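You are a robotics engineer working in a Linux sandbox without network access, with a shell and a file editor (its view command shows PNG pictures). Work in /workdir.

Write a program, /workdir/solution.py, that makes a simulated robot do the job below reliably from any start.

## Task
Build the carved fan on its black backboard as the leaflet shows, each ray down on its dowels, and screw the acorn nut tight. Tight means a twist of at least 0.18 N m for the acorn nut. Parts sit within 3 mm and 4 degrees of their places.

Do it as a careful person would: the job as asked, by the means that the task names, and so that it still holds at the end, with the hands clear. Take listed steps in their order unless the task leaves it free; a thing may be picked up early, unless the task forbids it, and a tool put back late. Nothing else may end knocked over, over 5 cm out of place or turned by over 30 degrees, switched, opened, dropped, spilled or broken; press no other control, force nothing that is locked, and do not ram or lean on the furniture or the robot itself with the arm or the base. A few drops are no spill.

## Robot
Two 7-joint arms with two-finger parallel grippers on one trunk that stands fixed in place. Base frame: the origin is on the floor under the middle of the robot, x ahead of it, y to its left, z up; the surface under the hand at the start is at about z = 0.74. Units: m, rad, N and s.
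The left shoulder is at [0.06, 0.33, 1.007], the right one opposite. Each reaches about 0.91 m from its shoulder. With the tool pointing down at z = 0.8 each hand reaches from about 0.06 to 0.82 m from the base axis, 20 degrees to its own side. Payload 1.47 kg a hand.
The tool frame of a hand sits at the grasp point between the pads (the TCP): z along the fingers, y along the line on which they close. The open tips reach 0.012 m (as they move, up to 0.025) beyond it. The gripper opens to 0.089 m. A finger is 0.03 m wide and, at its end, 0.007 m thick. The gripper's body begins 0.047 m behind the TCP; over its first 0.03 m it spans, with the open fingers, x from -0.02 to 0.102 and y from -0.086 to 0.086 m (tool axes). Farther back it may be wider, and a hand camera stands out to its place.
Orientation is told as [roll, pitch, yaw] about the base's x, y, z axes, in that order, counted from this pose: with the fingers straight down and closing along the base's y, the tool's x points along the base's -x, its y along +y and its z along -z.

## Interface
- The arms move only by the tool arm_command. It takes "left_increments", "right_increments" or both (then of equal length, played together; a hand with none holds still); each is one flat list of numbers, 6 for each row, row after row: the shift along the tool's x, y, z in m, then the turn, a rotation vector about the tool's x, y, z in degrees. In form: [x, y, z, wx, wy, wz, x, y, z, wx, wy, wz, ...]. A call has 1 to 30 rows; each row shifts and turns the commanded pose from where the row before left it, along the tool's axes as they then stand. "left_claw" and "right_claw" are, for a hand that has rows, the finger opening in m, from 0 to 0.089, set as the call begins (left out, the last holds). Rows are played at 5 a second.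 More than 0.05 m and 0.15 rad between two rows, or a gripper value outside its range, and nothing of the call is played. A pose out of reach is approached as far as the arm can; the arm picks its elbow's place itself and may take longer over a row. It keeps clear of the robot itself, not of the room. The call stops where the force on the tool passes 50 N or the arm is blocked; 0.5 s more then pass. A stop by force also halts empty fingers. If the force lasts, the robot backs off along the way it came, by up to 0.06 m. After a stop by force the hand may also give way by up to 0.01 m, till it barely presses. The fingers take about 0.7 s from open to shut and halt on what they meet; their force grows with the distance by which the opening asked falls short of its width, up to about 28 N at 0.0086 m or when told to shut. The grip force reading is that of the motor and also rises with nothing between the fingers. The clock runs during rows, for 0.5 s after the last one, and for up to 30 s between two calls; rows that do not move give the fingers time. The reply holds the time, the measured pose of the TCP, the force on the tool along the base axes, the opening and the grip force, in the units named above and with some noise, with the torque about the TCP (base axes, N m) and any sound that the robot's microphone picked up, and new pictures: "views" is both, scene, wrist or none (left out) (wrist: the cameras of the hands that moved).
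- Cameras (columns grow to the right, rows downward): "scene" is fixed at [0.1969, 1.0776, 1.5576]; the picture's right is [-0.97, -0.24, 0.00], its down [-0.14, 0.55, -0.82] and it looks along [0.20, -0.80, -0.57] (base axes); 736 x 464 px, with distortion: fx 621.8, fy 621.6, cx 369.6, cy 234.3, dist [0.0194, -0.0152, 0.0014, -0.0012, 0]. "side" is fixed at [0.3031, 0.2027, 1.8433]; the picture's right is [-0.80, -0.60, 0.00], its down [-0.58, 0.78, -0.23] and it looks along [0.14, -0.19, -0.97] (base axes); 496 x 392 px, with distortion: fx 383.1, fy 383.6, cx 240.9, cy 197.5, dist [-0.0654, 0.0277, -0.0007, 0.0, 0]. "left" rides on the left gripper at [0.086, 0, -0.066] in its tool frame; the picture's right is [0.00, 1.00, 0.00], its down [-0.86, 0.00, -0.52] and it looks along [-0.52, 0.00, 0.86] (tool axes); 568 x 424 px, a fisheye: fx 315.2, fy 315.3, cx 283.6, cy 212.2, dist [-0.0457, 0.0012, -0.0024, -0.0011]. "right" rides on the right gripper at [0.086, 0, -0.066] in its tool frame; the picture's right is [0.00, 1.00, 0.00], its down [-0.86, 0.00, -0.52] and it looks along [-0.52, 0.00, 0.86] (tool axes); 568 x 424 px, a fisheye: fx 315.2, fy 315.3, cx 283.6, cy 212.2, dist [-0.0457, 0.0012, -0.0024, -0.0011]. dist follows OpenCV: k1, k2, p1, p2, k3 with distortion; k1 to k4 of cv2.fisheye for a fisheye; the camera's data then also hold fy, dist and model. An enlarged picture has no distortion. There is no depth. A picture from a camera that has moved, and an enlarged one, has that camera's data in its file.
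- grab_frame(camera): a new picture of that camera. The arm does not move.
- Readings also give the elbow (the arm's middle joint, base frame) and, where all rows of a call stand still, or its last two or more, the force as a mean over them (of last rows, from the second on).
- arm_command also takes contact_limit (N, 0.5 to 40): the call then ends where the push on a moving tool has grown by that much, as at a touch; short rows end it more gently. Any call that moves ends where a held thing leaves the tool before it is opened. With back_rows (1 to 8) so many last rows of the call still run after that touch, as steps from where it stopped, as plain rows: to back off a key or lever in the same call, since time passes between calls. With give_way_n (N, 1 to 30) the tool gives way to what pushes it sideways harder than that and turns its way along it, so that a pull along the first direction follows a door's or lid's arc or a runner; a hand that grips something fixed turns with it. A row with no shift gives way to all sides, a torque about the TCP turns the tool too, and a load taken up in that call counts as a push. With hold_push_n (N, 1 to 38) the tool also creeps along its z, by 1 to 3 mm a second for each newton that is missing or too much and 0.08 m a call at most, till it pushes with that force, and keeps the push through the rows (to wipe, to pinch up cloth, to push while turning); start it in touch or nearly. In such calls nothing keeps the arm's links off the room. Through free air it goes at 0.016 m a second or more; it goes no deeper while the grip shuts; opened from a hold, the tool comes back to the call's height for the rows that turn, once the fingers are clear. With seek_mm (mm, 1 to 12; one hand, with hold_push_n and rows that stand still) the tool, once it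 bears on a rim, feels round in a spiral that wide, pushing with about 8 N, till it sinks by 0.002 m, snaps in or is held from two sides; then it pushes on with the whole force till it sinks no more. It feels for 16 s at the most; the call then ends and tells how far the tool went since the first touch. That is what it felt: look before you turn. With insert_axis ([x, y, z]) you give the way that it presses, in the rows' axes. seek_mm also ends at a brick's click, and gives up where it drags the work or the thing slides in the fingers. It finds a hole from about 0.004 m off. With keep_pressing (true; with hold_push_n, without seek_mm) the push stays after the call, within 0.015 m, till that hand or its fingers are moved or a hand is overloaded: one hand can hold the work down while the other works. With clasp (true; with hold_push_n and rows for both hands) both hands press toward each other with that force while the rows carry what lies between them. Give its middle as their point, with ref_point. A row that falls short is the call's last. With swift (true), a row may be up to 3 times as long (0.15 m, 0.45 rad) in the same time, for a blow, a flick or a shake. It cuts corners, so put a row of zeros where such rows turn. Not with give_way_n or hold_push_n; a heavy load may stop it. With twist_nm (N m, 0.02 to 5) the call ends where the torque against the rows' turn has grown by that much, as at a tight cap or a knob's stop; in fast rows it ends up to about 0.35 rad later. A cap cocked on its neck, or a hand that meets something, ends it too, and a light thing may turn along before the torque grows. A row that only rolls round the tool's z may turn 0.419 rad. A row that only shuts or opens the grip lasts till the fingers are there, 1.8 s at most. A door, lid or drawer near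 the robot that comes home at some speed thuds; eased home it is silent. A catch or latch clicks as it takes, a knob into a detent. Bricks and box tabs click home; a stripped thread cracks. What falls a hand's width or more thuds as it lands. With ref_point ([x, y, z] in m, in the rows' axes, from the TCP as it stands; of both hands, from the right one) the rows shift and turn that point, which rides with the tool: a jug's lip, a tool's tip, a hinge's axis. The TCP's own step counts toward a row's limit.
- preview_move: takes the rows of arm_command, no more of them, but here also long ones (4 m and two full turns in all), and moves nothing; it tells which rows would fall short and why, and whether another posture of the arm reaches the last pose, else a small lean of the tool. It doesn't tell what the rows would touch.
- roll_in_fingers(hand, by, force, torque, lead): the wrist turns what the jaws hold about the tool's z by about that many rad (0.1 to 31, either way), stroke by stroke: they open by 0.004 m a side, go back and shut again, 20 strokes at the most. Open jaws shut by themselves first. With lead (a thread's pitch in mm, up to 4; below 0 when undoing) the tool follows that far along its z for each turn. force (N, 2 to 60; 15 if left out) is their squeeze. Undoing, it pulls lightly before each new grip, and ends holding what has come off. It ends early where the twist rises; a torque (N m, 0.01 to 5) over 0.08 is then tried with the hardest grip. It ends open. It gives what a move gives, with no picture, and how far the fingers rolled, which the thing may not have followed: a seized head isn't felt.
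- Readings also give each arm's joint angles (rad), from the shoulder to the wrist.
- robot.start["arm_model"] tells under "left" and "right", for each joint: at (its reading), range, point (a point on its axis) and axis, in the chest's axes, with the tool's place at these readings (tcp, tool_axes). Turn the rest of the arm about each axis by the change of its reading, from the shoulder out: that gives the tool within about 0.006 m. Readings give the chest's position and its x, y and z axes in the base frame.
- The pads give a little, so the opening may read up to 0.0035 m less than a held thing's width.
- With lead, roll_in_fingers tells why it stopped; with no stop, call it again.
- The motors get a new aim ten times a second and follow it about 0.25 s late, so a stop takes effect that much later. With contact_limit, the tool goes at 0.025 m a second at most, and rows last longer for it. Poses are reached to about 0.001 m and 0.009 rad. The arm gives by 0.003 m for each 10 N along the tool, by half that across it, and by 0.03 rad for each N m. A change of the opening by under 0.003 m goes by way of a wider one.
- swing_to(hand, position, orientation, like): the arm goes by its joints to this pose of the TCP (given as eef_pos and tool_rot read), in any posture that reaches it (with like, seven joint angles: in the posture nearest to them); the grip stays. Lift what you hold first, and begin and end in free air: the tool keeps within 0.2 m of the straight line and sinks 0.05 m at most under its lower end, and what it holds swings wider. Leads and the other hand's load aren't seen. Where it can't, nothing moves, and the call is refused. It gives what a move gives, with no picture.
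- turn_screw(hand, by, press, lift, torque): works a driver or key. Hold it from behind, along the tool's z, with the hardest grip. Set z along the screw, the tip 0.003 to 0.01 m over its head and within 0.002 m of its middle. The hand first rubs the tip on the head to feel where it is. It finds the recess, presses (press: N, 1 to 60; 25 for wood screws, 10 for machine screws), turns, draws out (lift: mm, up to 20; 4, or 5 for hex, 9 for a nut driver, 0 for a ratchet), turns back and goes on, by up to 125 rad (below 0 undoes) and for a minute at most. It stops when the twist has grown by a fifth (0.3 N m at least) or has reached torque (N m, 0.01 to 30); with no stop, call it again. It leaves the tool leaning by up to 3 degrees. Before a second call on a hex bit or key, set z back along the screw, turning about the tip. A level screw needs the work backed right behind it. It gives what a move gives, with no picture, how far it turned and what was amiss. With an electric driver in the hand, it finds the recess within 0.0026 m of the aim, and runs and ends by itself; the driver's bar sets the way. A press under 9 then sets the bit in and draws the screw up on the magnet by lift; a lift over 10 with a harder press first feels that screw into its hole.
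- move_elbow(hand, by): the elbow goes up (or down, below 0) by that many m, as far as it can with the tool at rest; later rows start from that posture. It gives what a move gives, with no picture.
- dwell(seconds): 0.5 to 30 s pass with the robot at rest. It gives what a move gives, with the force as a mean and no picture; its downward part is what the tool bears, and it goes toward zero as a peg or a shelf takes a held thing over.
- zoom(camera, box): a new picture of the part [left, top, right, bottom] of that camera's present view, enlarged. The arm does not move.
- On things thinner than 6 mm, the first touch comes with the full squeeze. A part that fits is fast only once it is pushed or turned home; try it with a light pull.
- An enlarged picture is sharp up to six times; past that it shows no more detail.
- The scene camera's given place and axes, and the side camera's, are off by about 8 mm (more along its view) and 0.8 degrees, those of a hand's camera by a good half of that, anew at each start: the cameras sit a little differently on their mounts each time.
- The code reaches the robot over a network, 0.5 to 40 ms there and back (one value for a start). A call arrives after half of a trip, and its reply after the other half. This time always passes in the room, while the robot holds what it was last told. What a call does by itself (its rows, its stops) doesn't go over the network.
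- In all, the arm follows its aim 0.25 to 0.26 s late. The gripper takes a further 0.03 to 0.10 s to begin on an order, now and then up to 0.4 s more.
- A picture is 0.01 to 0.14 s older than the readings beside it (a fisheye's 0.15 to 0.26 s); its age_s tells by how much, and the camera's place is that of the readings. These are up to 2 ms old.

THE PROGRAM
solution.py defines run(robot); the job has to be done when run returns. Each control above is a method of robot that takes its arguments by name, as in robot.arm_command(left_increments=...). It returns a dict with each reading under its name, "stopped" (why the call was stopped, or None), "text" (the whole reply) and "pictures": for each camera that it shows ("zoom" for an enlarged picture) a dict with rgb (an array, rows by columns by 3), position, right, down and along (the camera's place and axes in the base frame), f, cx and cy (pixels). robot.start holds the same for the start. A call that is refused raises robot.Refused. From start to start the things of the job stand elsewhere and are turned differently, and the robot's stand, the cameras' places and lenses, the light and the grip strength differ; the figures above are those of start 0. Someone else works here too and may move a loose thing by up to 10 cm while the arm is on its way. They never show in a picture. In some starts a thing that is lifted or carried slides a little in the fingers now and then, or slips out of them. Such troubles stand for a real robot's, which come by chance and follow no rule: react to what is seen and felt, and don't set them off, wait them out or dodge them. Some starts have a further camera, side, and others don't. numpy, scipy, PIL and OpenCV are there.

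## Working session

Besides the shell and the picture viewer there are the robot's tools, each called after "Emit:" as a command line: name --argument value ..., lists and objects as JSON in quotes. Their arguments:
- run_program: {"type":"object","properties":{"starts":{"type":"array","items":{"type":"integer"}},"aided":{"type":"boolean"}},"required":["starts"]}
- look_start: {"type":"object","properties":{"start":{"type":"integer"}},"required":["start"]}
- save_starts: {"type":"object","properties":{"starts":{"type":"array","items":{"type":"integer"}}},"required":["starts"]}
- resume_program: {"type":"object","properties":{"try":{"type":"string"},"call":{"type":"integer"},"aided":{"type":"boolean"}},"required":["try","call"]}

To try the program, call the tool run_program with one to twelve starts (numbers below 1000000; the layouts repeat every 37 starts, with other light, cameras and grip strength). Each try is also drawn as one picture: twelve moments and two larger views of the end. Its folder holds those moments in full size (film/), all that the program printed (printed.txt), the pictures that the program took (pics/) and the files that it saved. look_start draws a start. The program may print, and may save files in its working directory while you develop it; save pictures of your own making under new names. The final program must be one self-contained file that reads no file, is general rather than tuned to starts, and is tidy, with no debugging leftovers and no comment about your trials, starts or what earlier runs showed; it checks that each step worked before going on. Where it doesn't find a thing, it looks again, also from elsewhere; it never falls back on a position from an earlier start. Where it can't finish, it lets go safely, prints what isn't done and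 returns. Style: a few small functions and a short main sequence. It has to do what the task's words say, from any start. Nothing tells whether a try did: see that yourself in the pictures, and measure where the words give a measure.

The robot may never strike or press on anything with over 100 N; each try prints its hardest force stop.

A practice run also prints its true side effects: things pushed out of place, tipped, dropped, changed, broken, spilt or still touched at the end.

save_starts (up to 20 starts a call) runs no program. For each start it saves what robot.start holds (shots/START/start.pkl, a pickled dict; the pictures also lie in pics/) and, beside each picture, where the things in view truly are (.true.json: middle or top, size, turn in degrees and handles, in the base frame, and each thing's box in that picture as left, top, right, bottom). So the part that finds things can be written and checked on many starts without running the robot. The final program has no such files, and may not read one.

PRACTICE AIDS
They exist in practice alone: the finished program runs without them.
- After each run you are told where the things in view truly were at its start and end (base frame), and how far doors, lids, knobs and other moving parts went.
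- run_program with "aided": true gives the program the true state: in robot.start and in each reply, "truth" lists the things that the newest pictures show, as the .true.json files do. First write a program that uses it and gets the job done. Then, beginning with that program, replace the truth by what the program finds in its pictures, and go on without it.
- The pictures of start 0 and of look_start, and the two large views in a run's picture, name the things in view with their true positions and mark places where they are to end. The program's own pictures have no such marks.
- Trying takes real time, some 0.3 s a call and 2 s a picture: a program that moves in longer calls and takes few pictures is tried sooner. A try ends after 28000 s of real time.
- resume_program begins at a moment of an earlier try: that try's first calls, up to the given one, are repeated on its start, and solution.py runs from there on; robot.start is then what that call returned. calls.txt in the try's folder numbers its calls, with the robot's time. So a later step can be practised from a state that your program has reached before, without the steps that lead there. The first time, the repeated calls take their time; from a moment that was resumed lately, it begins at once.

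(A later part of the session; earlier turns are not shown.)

```bash
cd /workdir; cat > tab.py <<'E'
import json,glob,pickle
for s in range(37):
    T={}
    for c in ['scene','left','right','side']:
        try: d=json.load(open(f'shots/{s}/pics/000_{c}.true.json'))
        except: continue
        for t in d['things']: T[(t['name'],tuple(t['centre']))]=t
    st=pickle.load(open(f'shots/{s}/start.pkl','rb'))
    print('==',s,len(T),list(st['pictures']),st['left_eef_pos'],st['right_eef_pos'],st['chest position'], st['pictures']['scene']['position'])
    if s<12:
      for k,t in sorted(T.items()): print('  ',t['name'],t['centre'],t['size'],t['yaw'],t['tilt'],t['foot_top_z'])
E
python3 tab.py
```

```text
== 0 16 ['scene', 'right', 'left', 'side'] [0.4386, 0.1481, 1.0571] [0.4063, -0.2214, 1.0581] [-0.0001, -0.0, 1.007] [0.1969 1.0776 1.5576]
   acorn nut [0.473, -0.155, 0.765] [0.028, 0.028, 0.033] -179.0 0 [0.749, 0.782]
   half-round backboard [0.559, 0.03, 0.774] [0.316, 0.223, 0.068] -90.0 0 [0.74, 0.807]
   half-round hub [0.598, -0.322, 0.755] [0.098, 0.054, 0.013] -90.0 0 [0.749, 0.762]
   long lime ray [0.384, -0.379, 0.756] [0.128, 0.034, 0.014] -65.0 9 [0.739, 0.773]
   long lime ray [0.536, -0.469, 0.747] [0.128, 0.034, 0.014] 25.0 0 [0.74, 0.754]
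   long walnut ray [0.437, 0.288, 0.756] [0.142, 0.028, 0.014] 0.0 0 [0.749, 0.763]
   long walnut ray [0.437, 0.349, 0.756] [0.142, 0.028, 0.014] 0.0 0 [0.749, 0.763]
   longest walnut ray [0.444, 0.41, 0.756] [0.156, 0.028, 0.014] 0.0 0 [0.749, 0.763]
   middle cherry ray [0.365, -0.118, 0.753] [0.114, 0.034, 0.014] -42.0 8 [0.739, 0.767]
   middle cherry ray [0.478, -0.317, 0.756] [0.114, 0.034, 0.014] -101.0 0 [0.749, 0.763]
   short lime ray [0.604, -0.214, 0.756] [0.1, 0.034, 0.014] -23.0 0 [0.749, 0.763]
   short lime ray [0.719, -0.313, 0.747] [0.1, 0.034, 0.014] 158.0 0 [0.74, 0.754]
   short walnut ray [0.384, 0.089, 0.747] [0.128, 0.028, 0.014] -122.0 0 [0.74, 0.754]
   short walnut ray [0.686, 0.304, 0.751] [0.128, 0.028, 0.014] 99.0 23 [0.736, 0.766]
   shortest walnut ray [0.582, 0.317, 0.756] [0.114, 0.028, 0.014] 23.0 0 [0.749, 0.763]
   shortest walnut ray [0.583, 0.227, 0.756] [0.114, 0.028, 0.014] 0.0 0 [0.749, 0.763]
== 1 16 ['scene', 'right', 'left', 'side'] [0.3694, 0.2788, 1.0871] [0.3815, -0.0879, 1.0698] [0.0, 0.0001, 1.0067] [0.3556 0.8345 1.4957]
   acorn nut [0.436, -0.049, 0.765] [0.028, 0.028, 0.033] -54.0 0 [0.749, 0.782]
   half-round backboard [0.609, 0.13, 0.774] [0.316, 0.223, 0.068] -90.0 0 [0.74, 0.807]
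   half-round hub [0.644, -0.312, 0.752] [0.098, 0.054, 0.013] 43.0 6 [0.74, 0.764]
   long lime ray [0.475, -0.367, 0.747] [0.128, 0.034, 0.014] -2.0 0 [0.74, 0.754]
   long lime ray [0.509, -0.223, 0.756] [0.128, 0.034, 0.014] 106.0 0 [0.749, 0.763]
   long walnut ray [0.487, 0.388, 0.756] [0.142, 0.028, 0.014] 0.0 0 [0.749, 0.763]
   long walnut ray [0.487, 0.449, 0.756] [0.142, 0.028, 0.014] 0.0 0 [0.749, 0.763]
   longest walnut ray [0.494, 0.51, 0.756] [0.156, 0.028, 0.014] 0.0 0 [0.749, 0.763]
   middle cherry ray [0.427, 0.066, 0.747] [0.114, 0.034, 0.014] 87.0 0 [0.74, 0.754]
   middle cherry ray [0.479, -0.11, 0.756] [0.114, 0.034, 0.014] 12.0 0 [0.749, 0.763]
   short lime ray [0.7, -0.11, 0.754] [0.1, 0.034, 0.014] -5.0 8 [0.74, 0.768]
   short lime ray [0.709, -0.19, 0.753] [0.1, 0.034, 0.014] -156.0 7 [0.739, 0.767]
   short walnut ray [0.436, 0.221, 0.747] [0.128, 0.028, 0.014] -75.0 0 [0.74, 0.754]
   short walnut ray [0.694, 0.52, 0.756] [0.128, 0.028, 0.014] -11.0 0 [0.749, 0.763]
   shortest walnut ray [0.633, 0.327, 0.756] [0.114, 0.028, 0.014] 0.0 0 [0.749, 0.763]
   shortest walnut ray [0.7, 0.442, 0.756] [0.114, 0.028, 0.014] -154.0 0 [0.749, 0.763]
== 2 16 ['scene', 'right', 'left', 'side'] [0.4437, 0.131, 0.9876] [0.4282, -0.1757, 1.0272] [-0.0002, -0.0001, 1.0071] [ 0.3833 -0.6593  1.6502]
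   acorn nut [0.556, -0.413, 0.756] [0.028, 0.028, 0.033] 153.0 0 [0.74, 0.773]
   half-round backboard [0.626, 0.031, 0.774] [0.316, 0.223, 0.068] -13.0 0 [0.74, 0.807]
   half-round hub [0.731, -0.293, 0.755] [0.098, 0.054, 0.013] 133.0 0 [0.749, 0.762]
   long lime ray [0.528, -0.353, 0.756] [0.128, 0.034, 0.014] 0.0 0 [0.749, 0.763]
   long lime ray [0.528, -0.291, 0.756] [0.128, 0.034, 0.014] 0.0 0 [0.749, 0.763]
   long walnut ray [0.537, 0.288, 0.756] [0.142, 0.028, 0.014] 0.0 0 [0.749, 0.763]
   long walnut ray [0.537, 0.349, 0.756] [0.142, 0.028, 0.014] 0.0 0 [0.749, 0.763]
   longest walnut ray [0.544, 0.41, 0.756] [0.156, 0.028, 0.014] 0.0 0 [0.749, 0.763]
   middle cherry ray [0.521, -0.229, 0.756] [0.114, 0.034, 0.014] 0.0 0 [0.749, 0.763]
   middle cherry ray [0.521, -0.167, 0.756] [0.114, 0.034, 0.014] 0.0 0 [0.749, 0.763]
   short lime ray [0.586, -0.501, 0.747] [0.1, 0.034, 0.014] 150.0 0 [0.74, 0.754]
   short lime ray [0.654, -0.167, 0.756] [0.1, 0.034, 0.014] 0.0 0 [0.749, 0.763]
   short walnut ray [0.53, 0.227, 0.756] [0.128, 0.028, 0.014] 0.0 0 [0.749, 0.763]
   short walnut ray [0.787, 0.347, 0.754] [0.128, 0.028, 0.014] 179.0 6 [0.74, 0.768]
   shortest walnut ray [0.683, 0.288, 0.756] [0.114, 0.028, 0.014] 0.0 0 [0.749, 0.763]
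   shortest walnut ray [0.766, 0.232, 0.757] [0.114, 0.028, 0.014] -6.0 10 [0.74, 0.774]
== 3 16 ['scene', 'right', 'left', 'side'] [0.3992, 0.3035, 1.0697] [0.5283, -0.0948, 1.0085] [-0.0, -0.0002, 1.0069] [0.7659 0.788  1.5408]
   acorn nut [0.832, -0.212, 0.756] [0.028, 0.028, 0.033] -123.0 0 [0.74, 0.773]
   half-round backboard [0.709, 0.13, 0.774] [0.316, 0.223, 0.068] -90.0 0 [0.74, 0.807]
   half-round hub [0.748, -0.222, 0.755] [0.098, 0.054, 0.013] -90.0 0 [0.749, 0.762]
   long lime ray [0.578, -0.191, 0.756] [0.128, 0.034, 0.014] 0.0 0 [0.749, 0.763]
   long lime ray [0.611, -0.295, 0.753] [0.128, 0.034, 0.014] 161.0 13 [0.738, 0.768]
   long walnut ray [0.587, 0.388, 0.756] [0.142, 0.028, 0.014] 0.0 0 [0.749, 0.763]
   long walnut ray [0.587, 0.449, 0.756] [0.142, 0.028, 0.014] 0.0 0 [0.749, 0.763]
   longest walnut ray [0.594, 0.51, 0.756] [0.156, 0.028, 0.014] 0.0 0 [0.749, 0.763]
   middle cherry ray [0.529, 0.042, 0.747] [0.114, 0.034, 0.014] -60.0 0 [0.74, 0.754]
   middle cherry ray [0.532, -0.104, 0.756] [0.114, 0.034, 0.014] 28.0 0 [0.749, 0.763]
   short lime ray [0.704, -0.129, 0.756] [0.1, 0.034, 0.014] 0.0 0 [0.749, 0.763]
   short lime ray [0.704, -0.067, 0.756] [0.1, 0.034, 0.014] 0.0 0 [0.749, 0.763]
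   short walnut ray [0.58, 0.327, 0.756] [0.128, 0.028, 0.014] 0.0 0 [0.749, 0.763]
   short walnut ray [0.798, 0.492, 0.756] [0.128, 0.028, 0.014] -49.0 0 [0.749, 0.763]
   shortest walnut ray [0.733, 0.327, 0.756] [0.114, 0.028, 0.014] 0.0 0 [0.749, 0.763]
   shortest walnut ray [0.733, 0.388, 0.756] [0.114, 0.028, 0.014] 0.0 0 [0.749, 0.763]
== 4 16 ['scene', 'right', 'left', 'side'] [0.398, 0.2363, 1.0613] [0.3724, -0.1211, 1.0808] [-0.0, 0.0001, 1.0071] [ 0.1368 -0.6916  1.4045]
   acorn nut [0.632, -0.116, 0.765] [0.028, 0.028, 0.033] -148.0 0 [0.749, 0.782]
   half-round backboard [0.659, 0.08, 0.774] [0.316, 0.223, 0.068] -90.0 0 [0.74, 0.807]
   half-round hub [0.775, -0.221, 0.751] [0.098, 0.054, 0.013] -41.0 7 [0.738, 0.764]
   long lime ray [0.53, -0.255, 0.756] [0.128, 0.034, 0.014] 161.0 0 [0.749, 0.763]
   long lime ray [0.613, -0.428, 0.747] [0.128, 0.034, 0.014] 168.0 0 [0.74, 0.754]
   long walnut ray [0.537, 0.338, 0.756] [0.142, 0.028, 0.014] 0.0 0 [0.749, 0.763]
   long walnut ray [0.537, 0.399, 0.756] [0.142, 0.028, 0.014] 0.0 0 [0.749, 0.763]
   longest walnut ray [0.544, 0.46, 0.756] [0.156, 0.028, 0.014] 0.0 0 [0.749, 0.763]
   middle cherry ray [0.521, -0.179, 0.756] [0.114, 0.034, 0.014] 0.0 0 [0.749, 0.763]
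   middle cherry ray [0.521, -0.117, 0.756] [0.114, 0.034, 0.014] 0.0 0 [0.749, 0.763]
   short lime ray [0.483, 0.03, 0.747] [0.1, 0.034, 0.014] 62.0 0 [0.74, 0.754]
   short lime ray [0.654, -0.179, 0.756] [0.1, 0.034, 0.014] 0.0 0 [0.749, 0.763]
   short walnut ray [0.477, 0.169, 0.747] [0.128, 0.028, 0.014] -53.0 0 [0.74, 0.754]
   short walnut ray [0.7, 0.418, 0.756] [0.128, 0.028, 0.014] -171.0 0 [0.749, 0.763]
   shortest walnut ray [0.683, 0.277, 0.756] [0.114, 0.028, 0.014] 0.0 0 [0.749, 0.763]
   shortest walnut ray [0.683, 0.338, 0.756] [0.114, 0.028, 0.014] 0.0 0 [0.749, 0.763]
== 5 16 ['scene', 'right', 'left', 'side'] [0.4538, 0.0915, 1.032] [0.405, -0.2241, 1.055] [0.0001, -0.0001, 1.007] [ 0.5123 -0.7022  1.6673]
   acorn nut [0.677, -0.477, 0.756] [0.028, 0.028, 0.033] -27.0 0 [0.74, 0.773]
   half-round backboard [0.66, -0.02, 0.774] [0.316, 0.223, 0.068] -90.0 0 [0.74, 0.807]
   half-round hub [0.771, -0.274, 0.75] [0.098, 0.054, 0.013] -74.0 7 [0.738, 0.763]
   long lime ray [0.505, -0.36, 0.756] [0.128, 0.034, 0.014] -10.0 0 [0.749, 0.763]
   long lime ray [0.558, -0.533, 0.747] [0.128, 0.034, 0.014] -26.0 0 [0.74, 0.754]
   long walnut ray [0.537, 0.239, 0.756] [0.142, 0.028, 0.014] 0.0 0 [0.749, 0.763]
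   long walnut ray [0.537, 0.3, 0.756] [0.142, 0.028, 0.014] 0.0 0 [0.749, 0.763]
   longest walnut ray [0.543, 0.361, 0.756] [0.156, 0.028, 0.014] 0.0 0 [0.749, 0.763]
   middle cherry ray [0.521, -0.279, 0.756] [0.114, 0.034, 0.014] 0.0 0 [0.749, 0.763]
   middle cherry ray [0.521, -0.217, 0.756] [0.114, 0.034, 0.014] 0.0 0 [0.749, 0.763]
   short lime ray [0.654, -0.217, 0.756] [0.1, 0.034, 0.014] 0.0 0 [0.749, 0.763]
   short lime ray [0.683, -0.319, 0.756] [0.1, 0.034, 0.014] -95.0 0 [0.749, 0.763]
   short walnut ray [0.53, 0.178, 0.756] [0.128, 0.028, 0.014] 0.0 0 [0.749, 0.763]
   short walnut ray [0.69, 0.301, 0.756] [0.128, 0.028, 0.014] 0.0 0 [0.749, 0.763]
   shortest walnut ray [0.683, 0.178, 0.756] [0.114, 0.028, 0.014] 0.0 0 [0.749, 0.763]
   shortest walnut ray [0.683, 0.239, 0.756] [0.114, 0.028, 0.014] 0.0 0 [0.749, 0.763]
== 6 16 ['scene', 'right', 'left', 'side'] [0.4095, 0.2157, 1.0845] [0.4513, -0.1025, 1.0354] [0.0, -0.0001, 1.0069] [0.4514 0.8522 1.4043]
   acorn nut [0.682, -0.222, 0.765] [0.028, 0.028, 0.033] -90.0 0 [0.749, 0.782]
   half-round backboard [0.709, 0.13, 0.774] [0.316, 0.223, 0.068] -90.0 0 [0.74, 0.807]
   half-round hub [0.748, -0.222, 0.755] [0.098, 0.054, 0.013] -90.0 0 [0.749, 0.762]
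   long lime ray [0.564, -0.141, 0.756] [0.128, 0.034, 0.014] -175.0 0 [0.749, 0.763]
   long lime ray [0.578, -0.253, 0.756] [0.128, 0.034, 0.014] 0.0 0 [0.749, 0.763]
   long walnut ray [0.587, 0.388, 0.756] [0.142, 0.028, 0.014] 0.0 0 [0.749, 0.763]
   long walnut ray [0.587, 0.449, 0.756] [0.142, 0.028, 0.014] 0.0 0 [0.749, 0.763]
   longest walnut ray [0.594, 0.51, 0.756] [0.156, 0.028, 0.014] 0.0 0 [0.749, 0.763]
   middle cherry ray [0.525, 0.079, 0.747] [0.114, 0.034, 0.014] -108.0 0 [0.74, 0.754]
   middle cherry ray [0.843, -0.178, 0.747] [0.114, 0.034, 0.014] 139.0 0 [0.74, 0.754]
   short lime ray [0.558, -0.363, 0.747] [0.1, 0.034, 0.014] 8.0 0 [0.74, 0.754]
   short lime ray [0.704, -0.067, 0.756] [0.1, 0.034, 0.014] 0.0 0 [0.749, 0.763]
   short walnut ray [0.58, 0.327, 0.756] [0.128, 0.028, 0.014] 0.0 0 [0.749, 0.763]
   short walnut ray [0.74, 0.449, 0.756] [0.128, 0.028, 0.014] 0.0 0 [0.749, 0.763]
   shortest walnut ray [0.733, 0.327, 0.756] [0.114, 0.028, 0.014] 0.0 0 [0.749, 0.763]
   shortest walnut ray [0.733, 0.388, 0.756] [0.114, 0.028, 0.014] 0.0 0 [0.749, 0.763]
== 7 16 ['scene', 'right', 'left', 'side'] [0.4233, 0.1874, 1.0414] [0.4264, -0.1801, 1.0428] [0.0001, -0.0, 1.0071] [0.4909 0.6061 1.5024]
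   acorn nut [0.515, -0.148, 0.756] [0.028, 0.028, 0.033] -98.0 0 [0.74, 0.773]
   half-round backboard [0.66, -0.07, 0.774] [0.316, 0.223, 0.068] -90.0 0 [0.74, 0.807]
   half-round hub [0.664, -0.508, 0.752] [0.098, 0.054, 0.013] 98.0 7 [0.739, 0.765]
   long lime ray [0.528, -0.391, 0.756] [0.128, 0.034, 0.014] 0.0 0 [0.749, 0.763]
   long lime ray [0.534, -0.582, 0.747] [0.128, 0.034, 0.014] -20.0 0 [0.74, 0.754]
   long walnut ray [0.521, 0.17, 0.756] [0.142, 0.028, 0.014] -179.0 0 [0.749, 0.763]
   long walnut ray [0.537, 0.249, 0.756] [0.142, 0.028, 0.014] 0.0 0 [0.749, 0.763]
   longest walnut ray [0.544, 0.31, 0.756] [0.156, 0.028, 0.014] 0.0 0 [0.749, 0.763]
   middle cherry ray [0.473, 0.003, 0.747] [0.114, 0.034, 0.014] -122.0 0 [0.74, 0.754]
   middle cherry ray [0.521, -0.329, 0.756] [0.114, 0.034, 0.014] 0.0 0 [0.749, 0.763]
   short lime ray [0.654, -0.329, 0.756] [0.1, 0.034, 0.014] 0.0 0 [0.749, 0.763]
   short lime ray [0.773, -0.323, 0.747] [0.1, 0.034, 0.014] -50.0 0 [0.74, 0.754]
   short walnut ray [0.53, 0.127, 0.756] [0.128, 0.028, 0.014] 0.0 0 [0.749, 0.763]
   short walnut ray [0.793, 0.206, 0.747] [0.128, 0.028, 0.014] 90.0 0 [0.74, 0.754]
   shortest walnut ray [0.67, 0.251, 0.756] [0.114, 0.028, 0.014] -84.0 0 [0.749, 0.763]
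   shortest walnut ray [0.683, 0.127, 0.756] [0.114, 0.028, 0.014] 0.0 0 [0.749, 0.763]
== 8 16 ['scene', 'right', 'left', 'side'] [0.4283, 0.1747, 1.0316] [0.4277, -0.1771, 1.0055] [-0.0001, 0.0, 1.0071] [0.1075 0.6235 1.4188]
   acorn nut [0.629, -0.372, 0.765] [0.028, 0.028, 0.033] 89.0 0 [0.749, 0.782]
   half-round backboard [0.61, -0.02, 0.774] [0.316, 0.223, 0.068] -90.0 0 [0.74, 0.807]
   half-round hub [0.555, -0.527, 0.746] [0.098, 0.054, 0.013] -40.0 0 [0.74, 0.753]
   long lime ray [0.478, -0.403, 0.756] [0.128, 0.034, 0.014] 0.0 0 [0.749, 0.763]
   long lime ray [0.478, -0.341, 0.756] [0.128, 0.034, 0.014] 0.0 0 [0.749, 0.763]
   long walnut ray [0.487, 0.238, 0.756] [0.142, 0.028, 0.014] 0.0 0 [0.749, 0.763]
   long walnut ray [0.487, 0.299, 0.756] [0.142, 0.028, 0.014] 0.0 0 [0.749, 0.763]
   longest walnut ray [0.494, 0.36, 0.756] [0.156, 0.028, 0.014] 0.0 0 [0.749, 0.763]
   middle cherry ray [0.429, -0.032, 0.747] [0.114, 0.034, 0.014] 122.0 0 [0.74, 0.754]
   middle cherry ray [0.471, -0.279, 0.756] [0.114, 0.034, 0.014] 0.0 0 [0.749, 0.763]
   short lime ray [0.604, -0.217, 0.756] [0.1, 0.034, 0.014] 0.0 0 [0.749, 0.763]
   short lime ray [0.643, -0.29, 0.756] [0.1, 0.034, 0.014] 13.0 0 [0.749, 0.763]
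   short walnut ray [0.444, 0.136, 0.754] [0.128, 0.028, 0.014] 95.0 7 [0.74, 0.769]
   short walnut ray [0.64, 0.299, 0.756] [0.128, 0.028, 0.014] 0.0 0 [0.749, 0.763]
   shortest walnut ray [0.633, 0.177, 0.756] [0.114, 0.028, 0.014] 0.0 0 [0.749, 0.763]
   shortest walnut ray [0.633, 0.238, 0.756] [0.114, 0.028, 0.014] 0.0 0 [0.749, 0.763]
== 9 16 ['scene', 'right', 'left', 'side'] [0.4564, 0.0771, 1.0214] [0.4006, -0.2317, 1.0416] [-0.0001, 0.0, 1.0068] [0.5049 0.6681 1.942 ]
   acorn nut [0.832, -0.326, 0.756] [0.028, 0.028, 0.033] 51.0 0 [0.74, 0.773]
   half-round backboard [0.71, -0.07, 0.774] [0.316, 0.223, 0.068] -90.0 0 [0.74, 0.807]
   half-round hub [0.749, -0.425, 0.755] [0.098, 0.054, 0.013] 7.0 0 [0.749, 0.762]
   long lime ray [0.57, -0.494, 0.756] [0.128, 0.034, 0.014] 132.0 0 [0.749, 0.763]
   long lime ray [0.571, -0.4, 0.756] [0.128, 0.034, 0.014] 1.0 0 [0.749, 0.763]
   long walnut ray [0.49, 0.149, 0.747] [0.142, 0.028, 0.014] -84.0 0 [0.74, 0.754]
   long walnut ray [0.587, 0.249, 0.756] [0.142, 0.028, 0.014] 0.0 0 [0.749, 0.763]
   longest walnut ray [0.576, 0.296, 0.756] [0.156, 0.028, 0.014] 3.0 0 [0.749, 0.763]
   middle cherry ray [0.563, -0.338, 0.756] [0.114, 0.034, 0.014] 1.0 0 [0.749, 0.763]
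   middle cherry ray [0.563, -0.276, 0.756] [0.114, 0.034, 0.014] 1.0 0 [0.749, 0.763]
   short lime ray [0.535, -0.099, 0.747] [0.1, 0.034, 0.014] -54.0 0 [0.74, 0.754]
   short lime ray [0.696, -0.337, 0.756] [0.1, 0.034, 0.014] 1.0 0 [0.749, 0.763]
   short walnut ray [0.552, 0.059, 0.752] [0.128, 0.028, 0.014] 98.0 5 [0.74, 0.765]
   short walnut ray [0.758, 0.283, 0.756] [0.128, 0.028, 0.014] -83.0 0 [0.749, 0.763]
   shortest walnut ray [0.733, 0.127, 0.756] [0.114, 0.028, 0.014] 0.0 0 [0.749, 0.763]
   shortest walnut ray [0.733, 0.188, 0.756] [0.114, 0.028, 0.014] 0.0 0 [0.749, 0.763]
== 10 16 ['scene', 'right', 'left', 'side'] [0.0683, 0.7303, 1.0932] [0.3901, 0.0353, 1.079] [-0.0, -0.0001, 1.0068] [ 0.8424 -0.6333  1.6036]
   acorn nut [0.858, 0.198, 0.756] [0.028, 0.028, 0.033] -66.0 0 [0.74, 0.773]
   half-round backboard [0.516, 0.488, 0.774] [0.316, 0.223, 0.068] -45.0 0 [0.74, 0.807]
   half-round hub [0.734, 0.294, 0.755] [0.098, 0.054, 0.013] 21.0 0 [0.749, 0.762]
   long lime ray [0.65, 0.168, 0.756] [0.128, 0.034, 0.014] 45.0 0 [0.749, 0.763]
   long lime ray [0.723, 0.13, 0.756] [0.128, 0.034, 0.014] -120.0 0 [0.749, 0.763]
   long walnut ray [0.204, 0.626, 0.756] [0.142, 0.028, 0.014] 45.0 0 [0.749, 0.763]
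   long walnut ray [0.247, 0.583, 0.756] [0.142, 0.028, 0.014] 45.0 0 [0.749, 0.763]
   longest walnut ray [0.165, 0.675, 0.756] [0.156, 0.028, 0.014] 45.0 0 [0.749, 0.763]
   middle cherry ray [0.474, 0.252, 0.752] [0.114, 0.034, 0.014] -60.0 24 [0.735, 0.769]
   middle cherry ray [0.601, 0.206, 0.756] [0.114, 0.034, 0.014] 45.0 0 [0.749, 0.763]
   short lime ray [0.586, 0.282, 0.756] [0.1, 0.034, 0.014] -136.0 0 [0.749, 0.763]
   short lime ray [0.786, 0.384, 0.747] [0.1, 0.034, 0.014] -31.0 0 [0.74, 0.754]
   short walnut ray [0.285, 0.535, 0.756] [0.128, 0.028, 0.014] 45.0 0 [0.749, 0.763]
   short walnut ray [0.33, 0.754, 0.756] [0.128, 0.028, 0.014] -122.0 0 [0.749, 0.763]
   shortest walnut ray [0.35, 0.687, 0.756] [0.114, 0.028, 0.014] 45.0 0 [0.749, 0.763]
   shortest walnut ray [0.399, 0.367, 0.747] [0.114, 0.028, 0.014] 107.0 0 [0.74, 0.754]
== 11 16 ['scene', 'right', 'left', 'side'] [0.4309, 0.1689, 0.9993] [0.41, -0.2146, 1.0242] [0.0, -0.0001, 1.0071] [1.0302 0.3258 1.6098]
   acorn nut [0.736, -0.302, 0.756] [0.028, 0.028, 0.033] -126.0 0 [0.74, 0.773]
   half-round backboard [0.609, 0.03, 0.774] [0.316, 0.223, 0.068] -90.0 0 [0.74, 0.807]
   half-round hub [0.611, -0.375, 0.755] [0.098, 0.054, 0.013] -111.0 0 [0.749, 0.762]
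   long lime ray [0.4, -0.363, 0.752] [0.128, 0.034, 0.014] 94.0 19 [0.74, 0.765]
   long lime ray [0.475, -0.254, 0.756] [0.128, 0.034, 0.014] 164.0 0 [0.749, 0.763]
   long walnut ray [0.453, 0.354, 0.756] [0.142, 0.028, 0.014] -3.0 0 [0.749, 0.763]
   long walnut ray [0.487, 0.288, 0.756] [0.142, 0.028, 0.014] 0.0 0 [0.749, 0.763]
   longest walnut ray [0.538, 0.409, 0.756] [0.156, 0.028, 0.014] -6.0 0 [0.749, 0.763]
   middle cherry ray [0.428, 0.004, 0.747] [0.114, 0.034, 0.014] -127.0 0 [0.74, 0.754]
   middle cherry ray [0.47, -0.172, 0.756] [0.114, 0.034, 0.014] 1.0 0 [0.749, 0.763]
   short lime ray [0.603, -0.17, 0.756] [0.1, 0.034, 0.014] 1.0 0 [0.749, 0.763]
   short lime ray [0.604, -0.232, 0.756] [0.1, 0.034, 0.014] 1.0 0 [0.749, 0.763]
   short walnut ray [0.43, 0.152, 0.752] [0.128, 0.028, 0.014] 106.0 5 [0.74, 0.764]
   short walnut ray [0.737, 0.334, 0.751] [0.128, 0.028, 0.014] 96.0 19 [0.737, 0.764]
   shortest walnut ray [0.633, 0.227, 0.756] [0.114, 0.028, 0.014] 0.0 0 [0.749, 0.763]
   shortest walnut ray [0.634, 0.317, 0.756] [0.114, 0.028, 0.014] -57.0 0 [0.749, 0.763]
== 12 16 ['scene', 'right', 'left', 'side'] [0.3869, 0.0594, 1.0533] [0.3982, -0.2361, 1.0552] [-0.0001, -0.0, 1.007] [0.4463 0.6185 1.4718]
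== 13 16 ['scene', 'right', 'left', 'side'] [0.4351, 0.1577, 1.018] [0.4146, -0.2055, 1.0377] [0.0, 0.0001, 1.0069] [0.5206 0.6056 1.6042]
== 14 16 ['scene', 'right', 'left', 'side'] [0.415, 0.2046, 1.085] [0.4378, -0.1505, 0.9894] [-0.0, 0.0001, 1.0069] [ 0.21  -0.992  2.25 ]
== 15 16 ['scene', 'right', 'left', 'side'] [0.4497, 0.11, 1.0078] [0.3608, -0.2896, 1.0844] [0.0, 0.0001, 1.007] [0.5344 0.6676 1.4405]
== 16 16 ['scene', 'right', 'left', 'side'] [0.3882, 0.0522, 1.053] [0.3765, -0.2683, 1.0773] [0.0, 0.0002, 1.007] [ 0.3226 -0.7461  1.5133]
== 17 16 ['scene', 'right', 'left', 'side'] [0.4261, 0.1808, 1.0565] [0.4277, -0.1767, 1.0238] [0.0002, -0.0001, 1.0069] [0.2719 1.4163 1.8236]
== 18 16 ['scene', 'right', 'left', 'side'] [0.4206, 0.1932, 1.0279] [0.4125, -0.2098, 1.0743] [-0.0001, 0.0, 1.0069] [ 0.5271 -0.7891  1.4802]
== 19 16 ['scene', 'right', 'left', 'side'] [0.4168, 0.2012, 1.028] [0.3824, -0.0849, 1.092] [0.0001, -0.0, 1.0072] [ 0.266  -0.7098  1.4751]
== 20 16 ['scene', 'right', 'left', 'side'] [0.3764, 0.1077, 1.0729] [0.4105, -0.214, 1.0724] [-0.0001, -0.0002, 1.007] [0.3107 0.5963 1.3932]
== 21 16 ['scene', 'right', 'left', 'side'] [0.4168, 0.3287, 1.0777] [0.4829, -0.1156, 1.0314] [-0.0001, -0.0001, 1.0069] [0.5567 0.7985 1.5193]
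== 22 16 ['scene', 'right', 'left', 'side'] [0.3856, 0.0675, 1.088] [0.4712, -0.3797, 1.0642] [-0.0, 0.0, 1.0069] [ 0.9728 -0.5848  1.6256]
== 23 16 ['scene', 'right', 'left', 'side'] [0.4485, 0.1135, 1.0149] [0.3797, -0.2643, 1.0703] [0.0, -0.0, 1.0069] [ 0.2576 -0.9045  1.4249]
== 24 16 ['scene', 'right', 'left', 'side'] [0.4824, 0.2295, 0.9916] [0.4241, -0.186, 1.0423] [0.0002, -0.0001, 1.0073] [1.0163 0.5894 1.37  ]
== 25 16 ['scene', 'right', 'left', 'side'] [0.4284, 0.1746, 1.0655] [0.4338, -0.1619, 1.0121] [-0.0001, 0.0001, 1.007] [0.7979 0.7344 1.8829]
== 26 16 ['scene', 'right', 'left', 'side'] [0.4935, 0.1878, 0.984] [0.4402, -0.1429, 1.0433] [0.0, 0.0, 1.007] [0.6436 0.8386 1.42  ]
== 27 16 ['scene', 'right', 'left', 'side'] [0.3847, 0.0726, 1.0877] [0.4856, -0.2471, 1.0065] [0.0, -0.0, 1.007] [0.4809 0.6237 1.4789]
== 28 16 ['scene', 'right', 'left', 'side'] [0.4455, 0.1251, 0.996] [0.383, -0.2596, 1.0934] [0.0, 0.0001, 1.0071] [ 0.9566 -0.5654  1.6709]
== 29 16 ['scene', 'right', 'left', 'side'] [0.4526, 0.2074, 1.0716] [0.4406, -0.1423, 1.0655] [0.0, 0.0, 1.007] [ 0.2501 -0.7412  1.4319]
== 30 16 ['scene', 'right', 'left', 'side'] [0.4063, 0.222, 1.0911] [0.4425, -0.1356, 1.0576] [-0.0001, -0.0, 1.007] [-0.0166  1.3257  1.8697]
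== 31 16 ['scene', 'right', 'left', 'side'] [0.3847, 0.0727, 1.0849] [0.3944, -0.2419, 1.0888] [0.0, 0.0001, 1.0069] [0.1268 0.5938 1.5078]
== 32 16 ['scene', 'right', 'left', 'side'] [0.4534, 0.2396, 1.078] [0.439, -0.1468, 1.0317] [-0.0001, 0.0, 1.007] [0.4038 0.9012 1.3976]
== 33 16 ['scene', 'right', 'left', 'side'] [0.4974, 0.1097, 1.0362] [0.4036, -0.2266, 1.0729] [0.0001, -0.0, 1.007] [ 0.4671 -1.0529  1.7661]
== 34 16 ['scene', 'right', 'left', 'side'] [0.4397, 0.1449, 1.0319] [0.4084, -0.2177, 1.0604] [0.0001, -0.0, 1.007] [ 0.1961 -0.8051  1.4288]
== 35 16 ['scene', 'right', 'left', 'side'] [0.4401, 0.1429, 1.0222] [0.4387, -0.1482, 1.0593] [0.0, 0.0001, 1.007] [ 0.2893 -0.7183  1.5557]
== 36 16 ['scene', 'right', 'left', 'side'] [0.4513, 0.1025, 1.0524] [0.4828, -0.3114, 1.017] [-0.0001, -0.0, 1.0071] [ 0.9658 -0.4802  1.6626]
```

```bash
cd /workdir; mkdir -p v; python3 -c "
import pickle,cv2,numpy as np
s=pickle.load(open('shots/0/start.pkl','rb'))
im=s['pictures']['scene']['rgb'][60:440,60:480]
cv2.imwrite('v/a.png',cv2.resize(im,None,fx=3,fy=3,interpolation=cv2.INTER_CUBIC)[:,:,::-1])
im=s['pictures']['left']['rgb']
cv2.imwrite('v/b.png',cv2.resize(im,None,fx=2.5,fy=2.5,interpolation=cv2.INTER_CUBIC)[:,:,::-1])
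"
```

```text
(no output)
```

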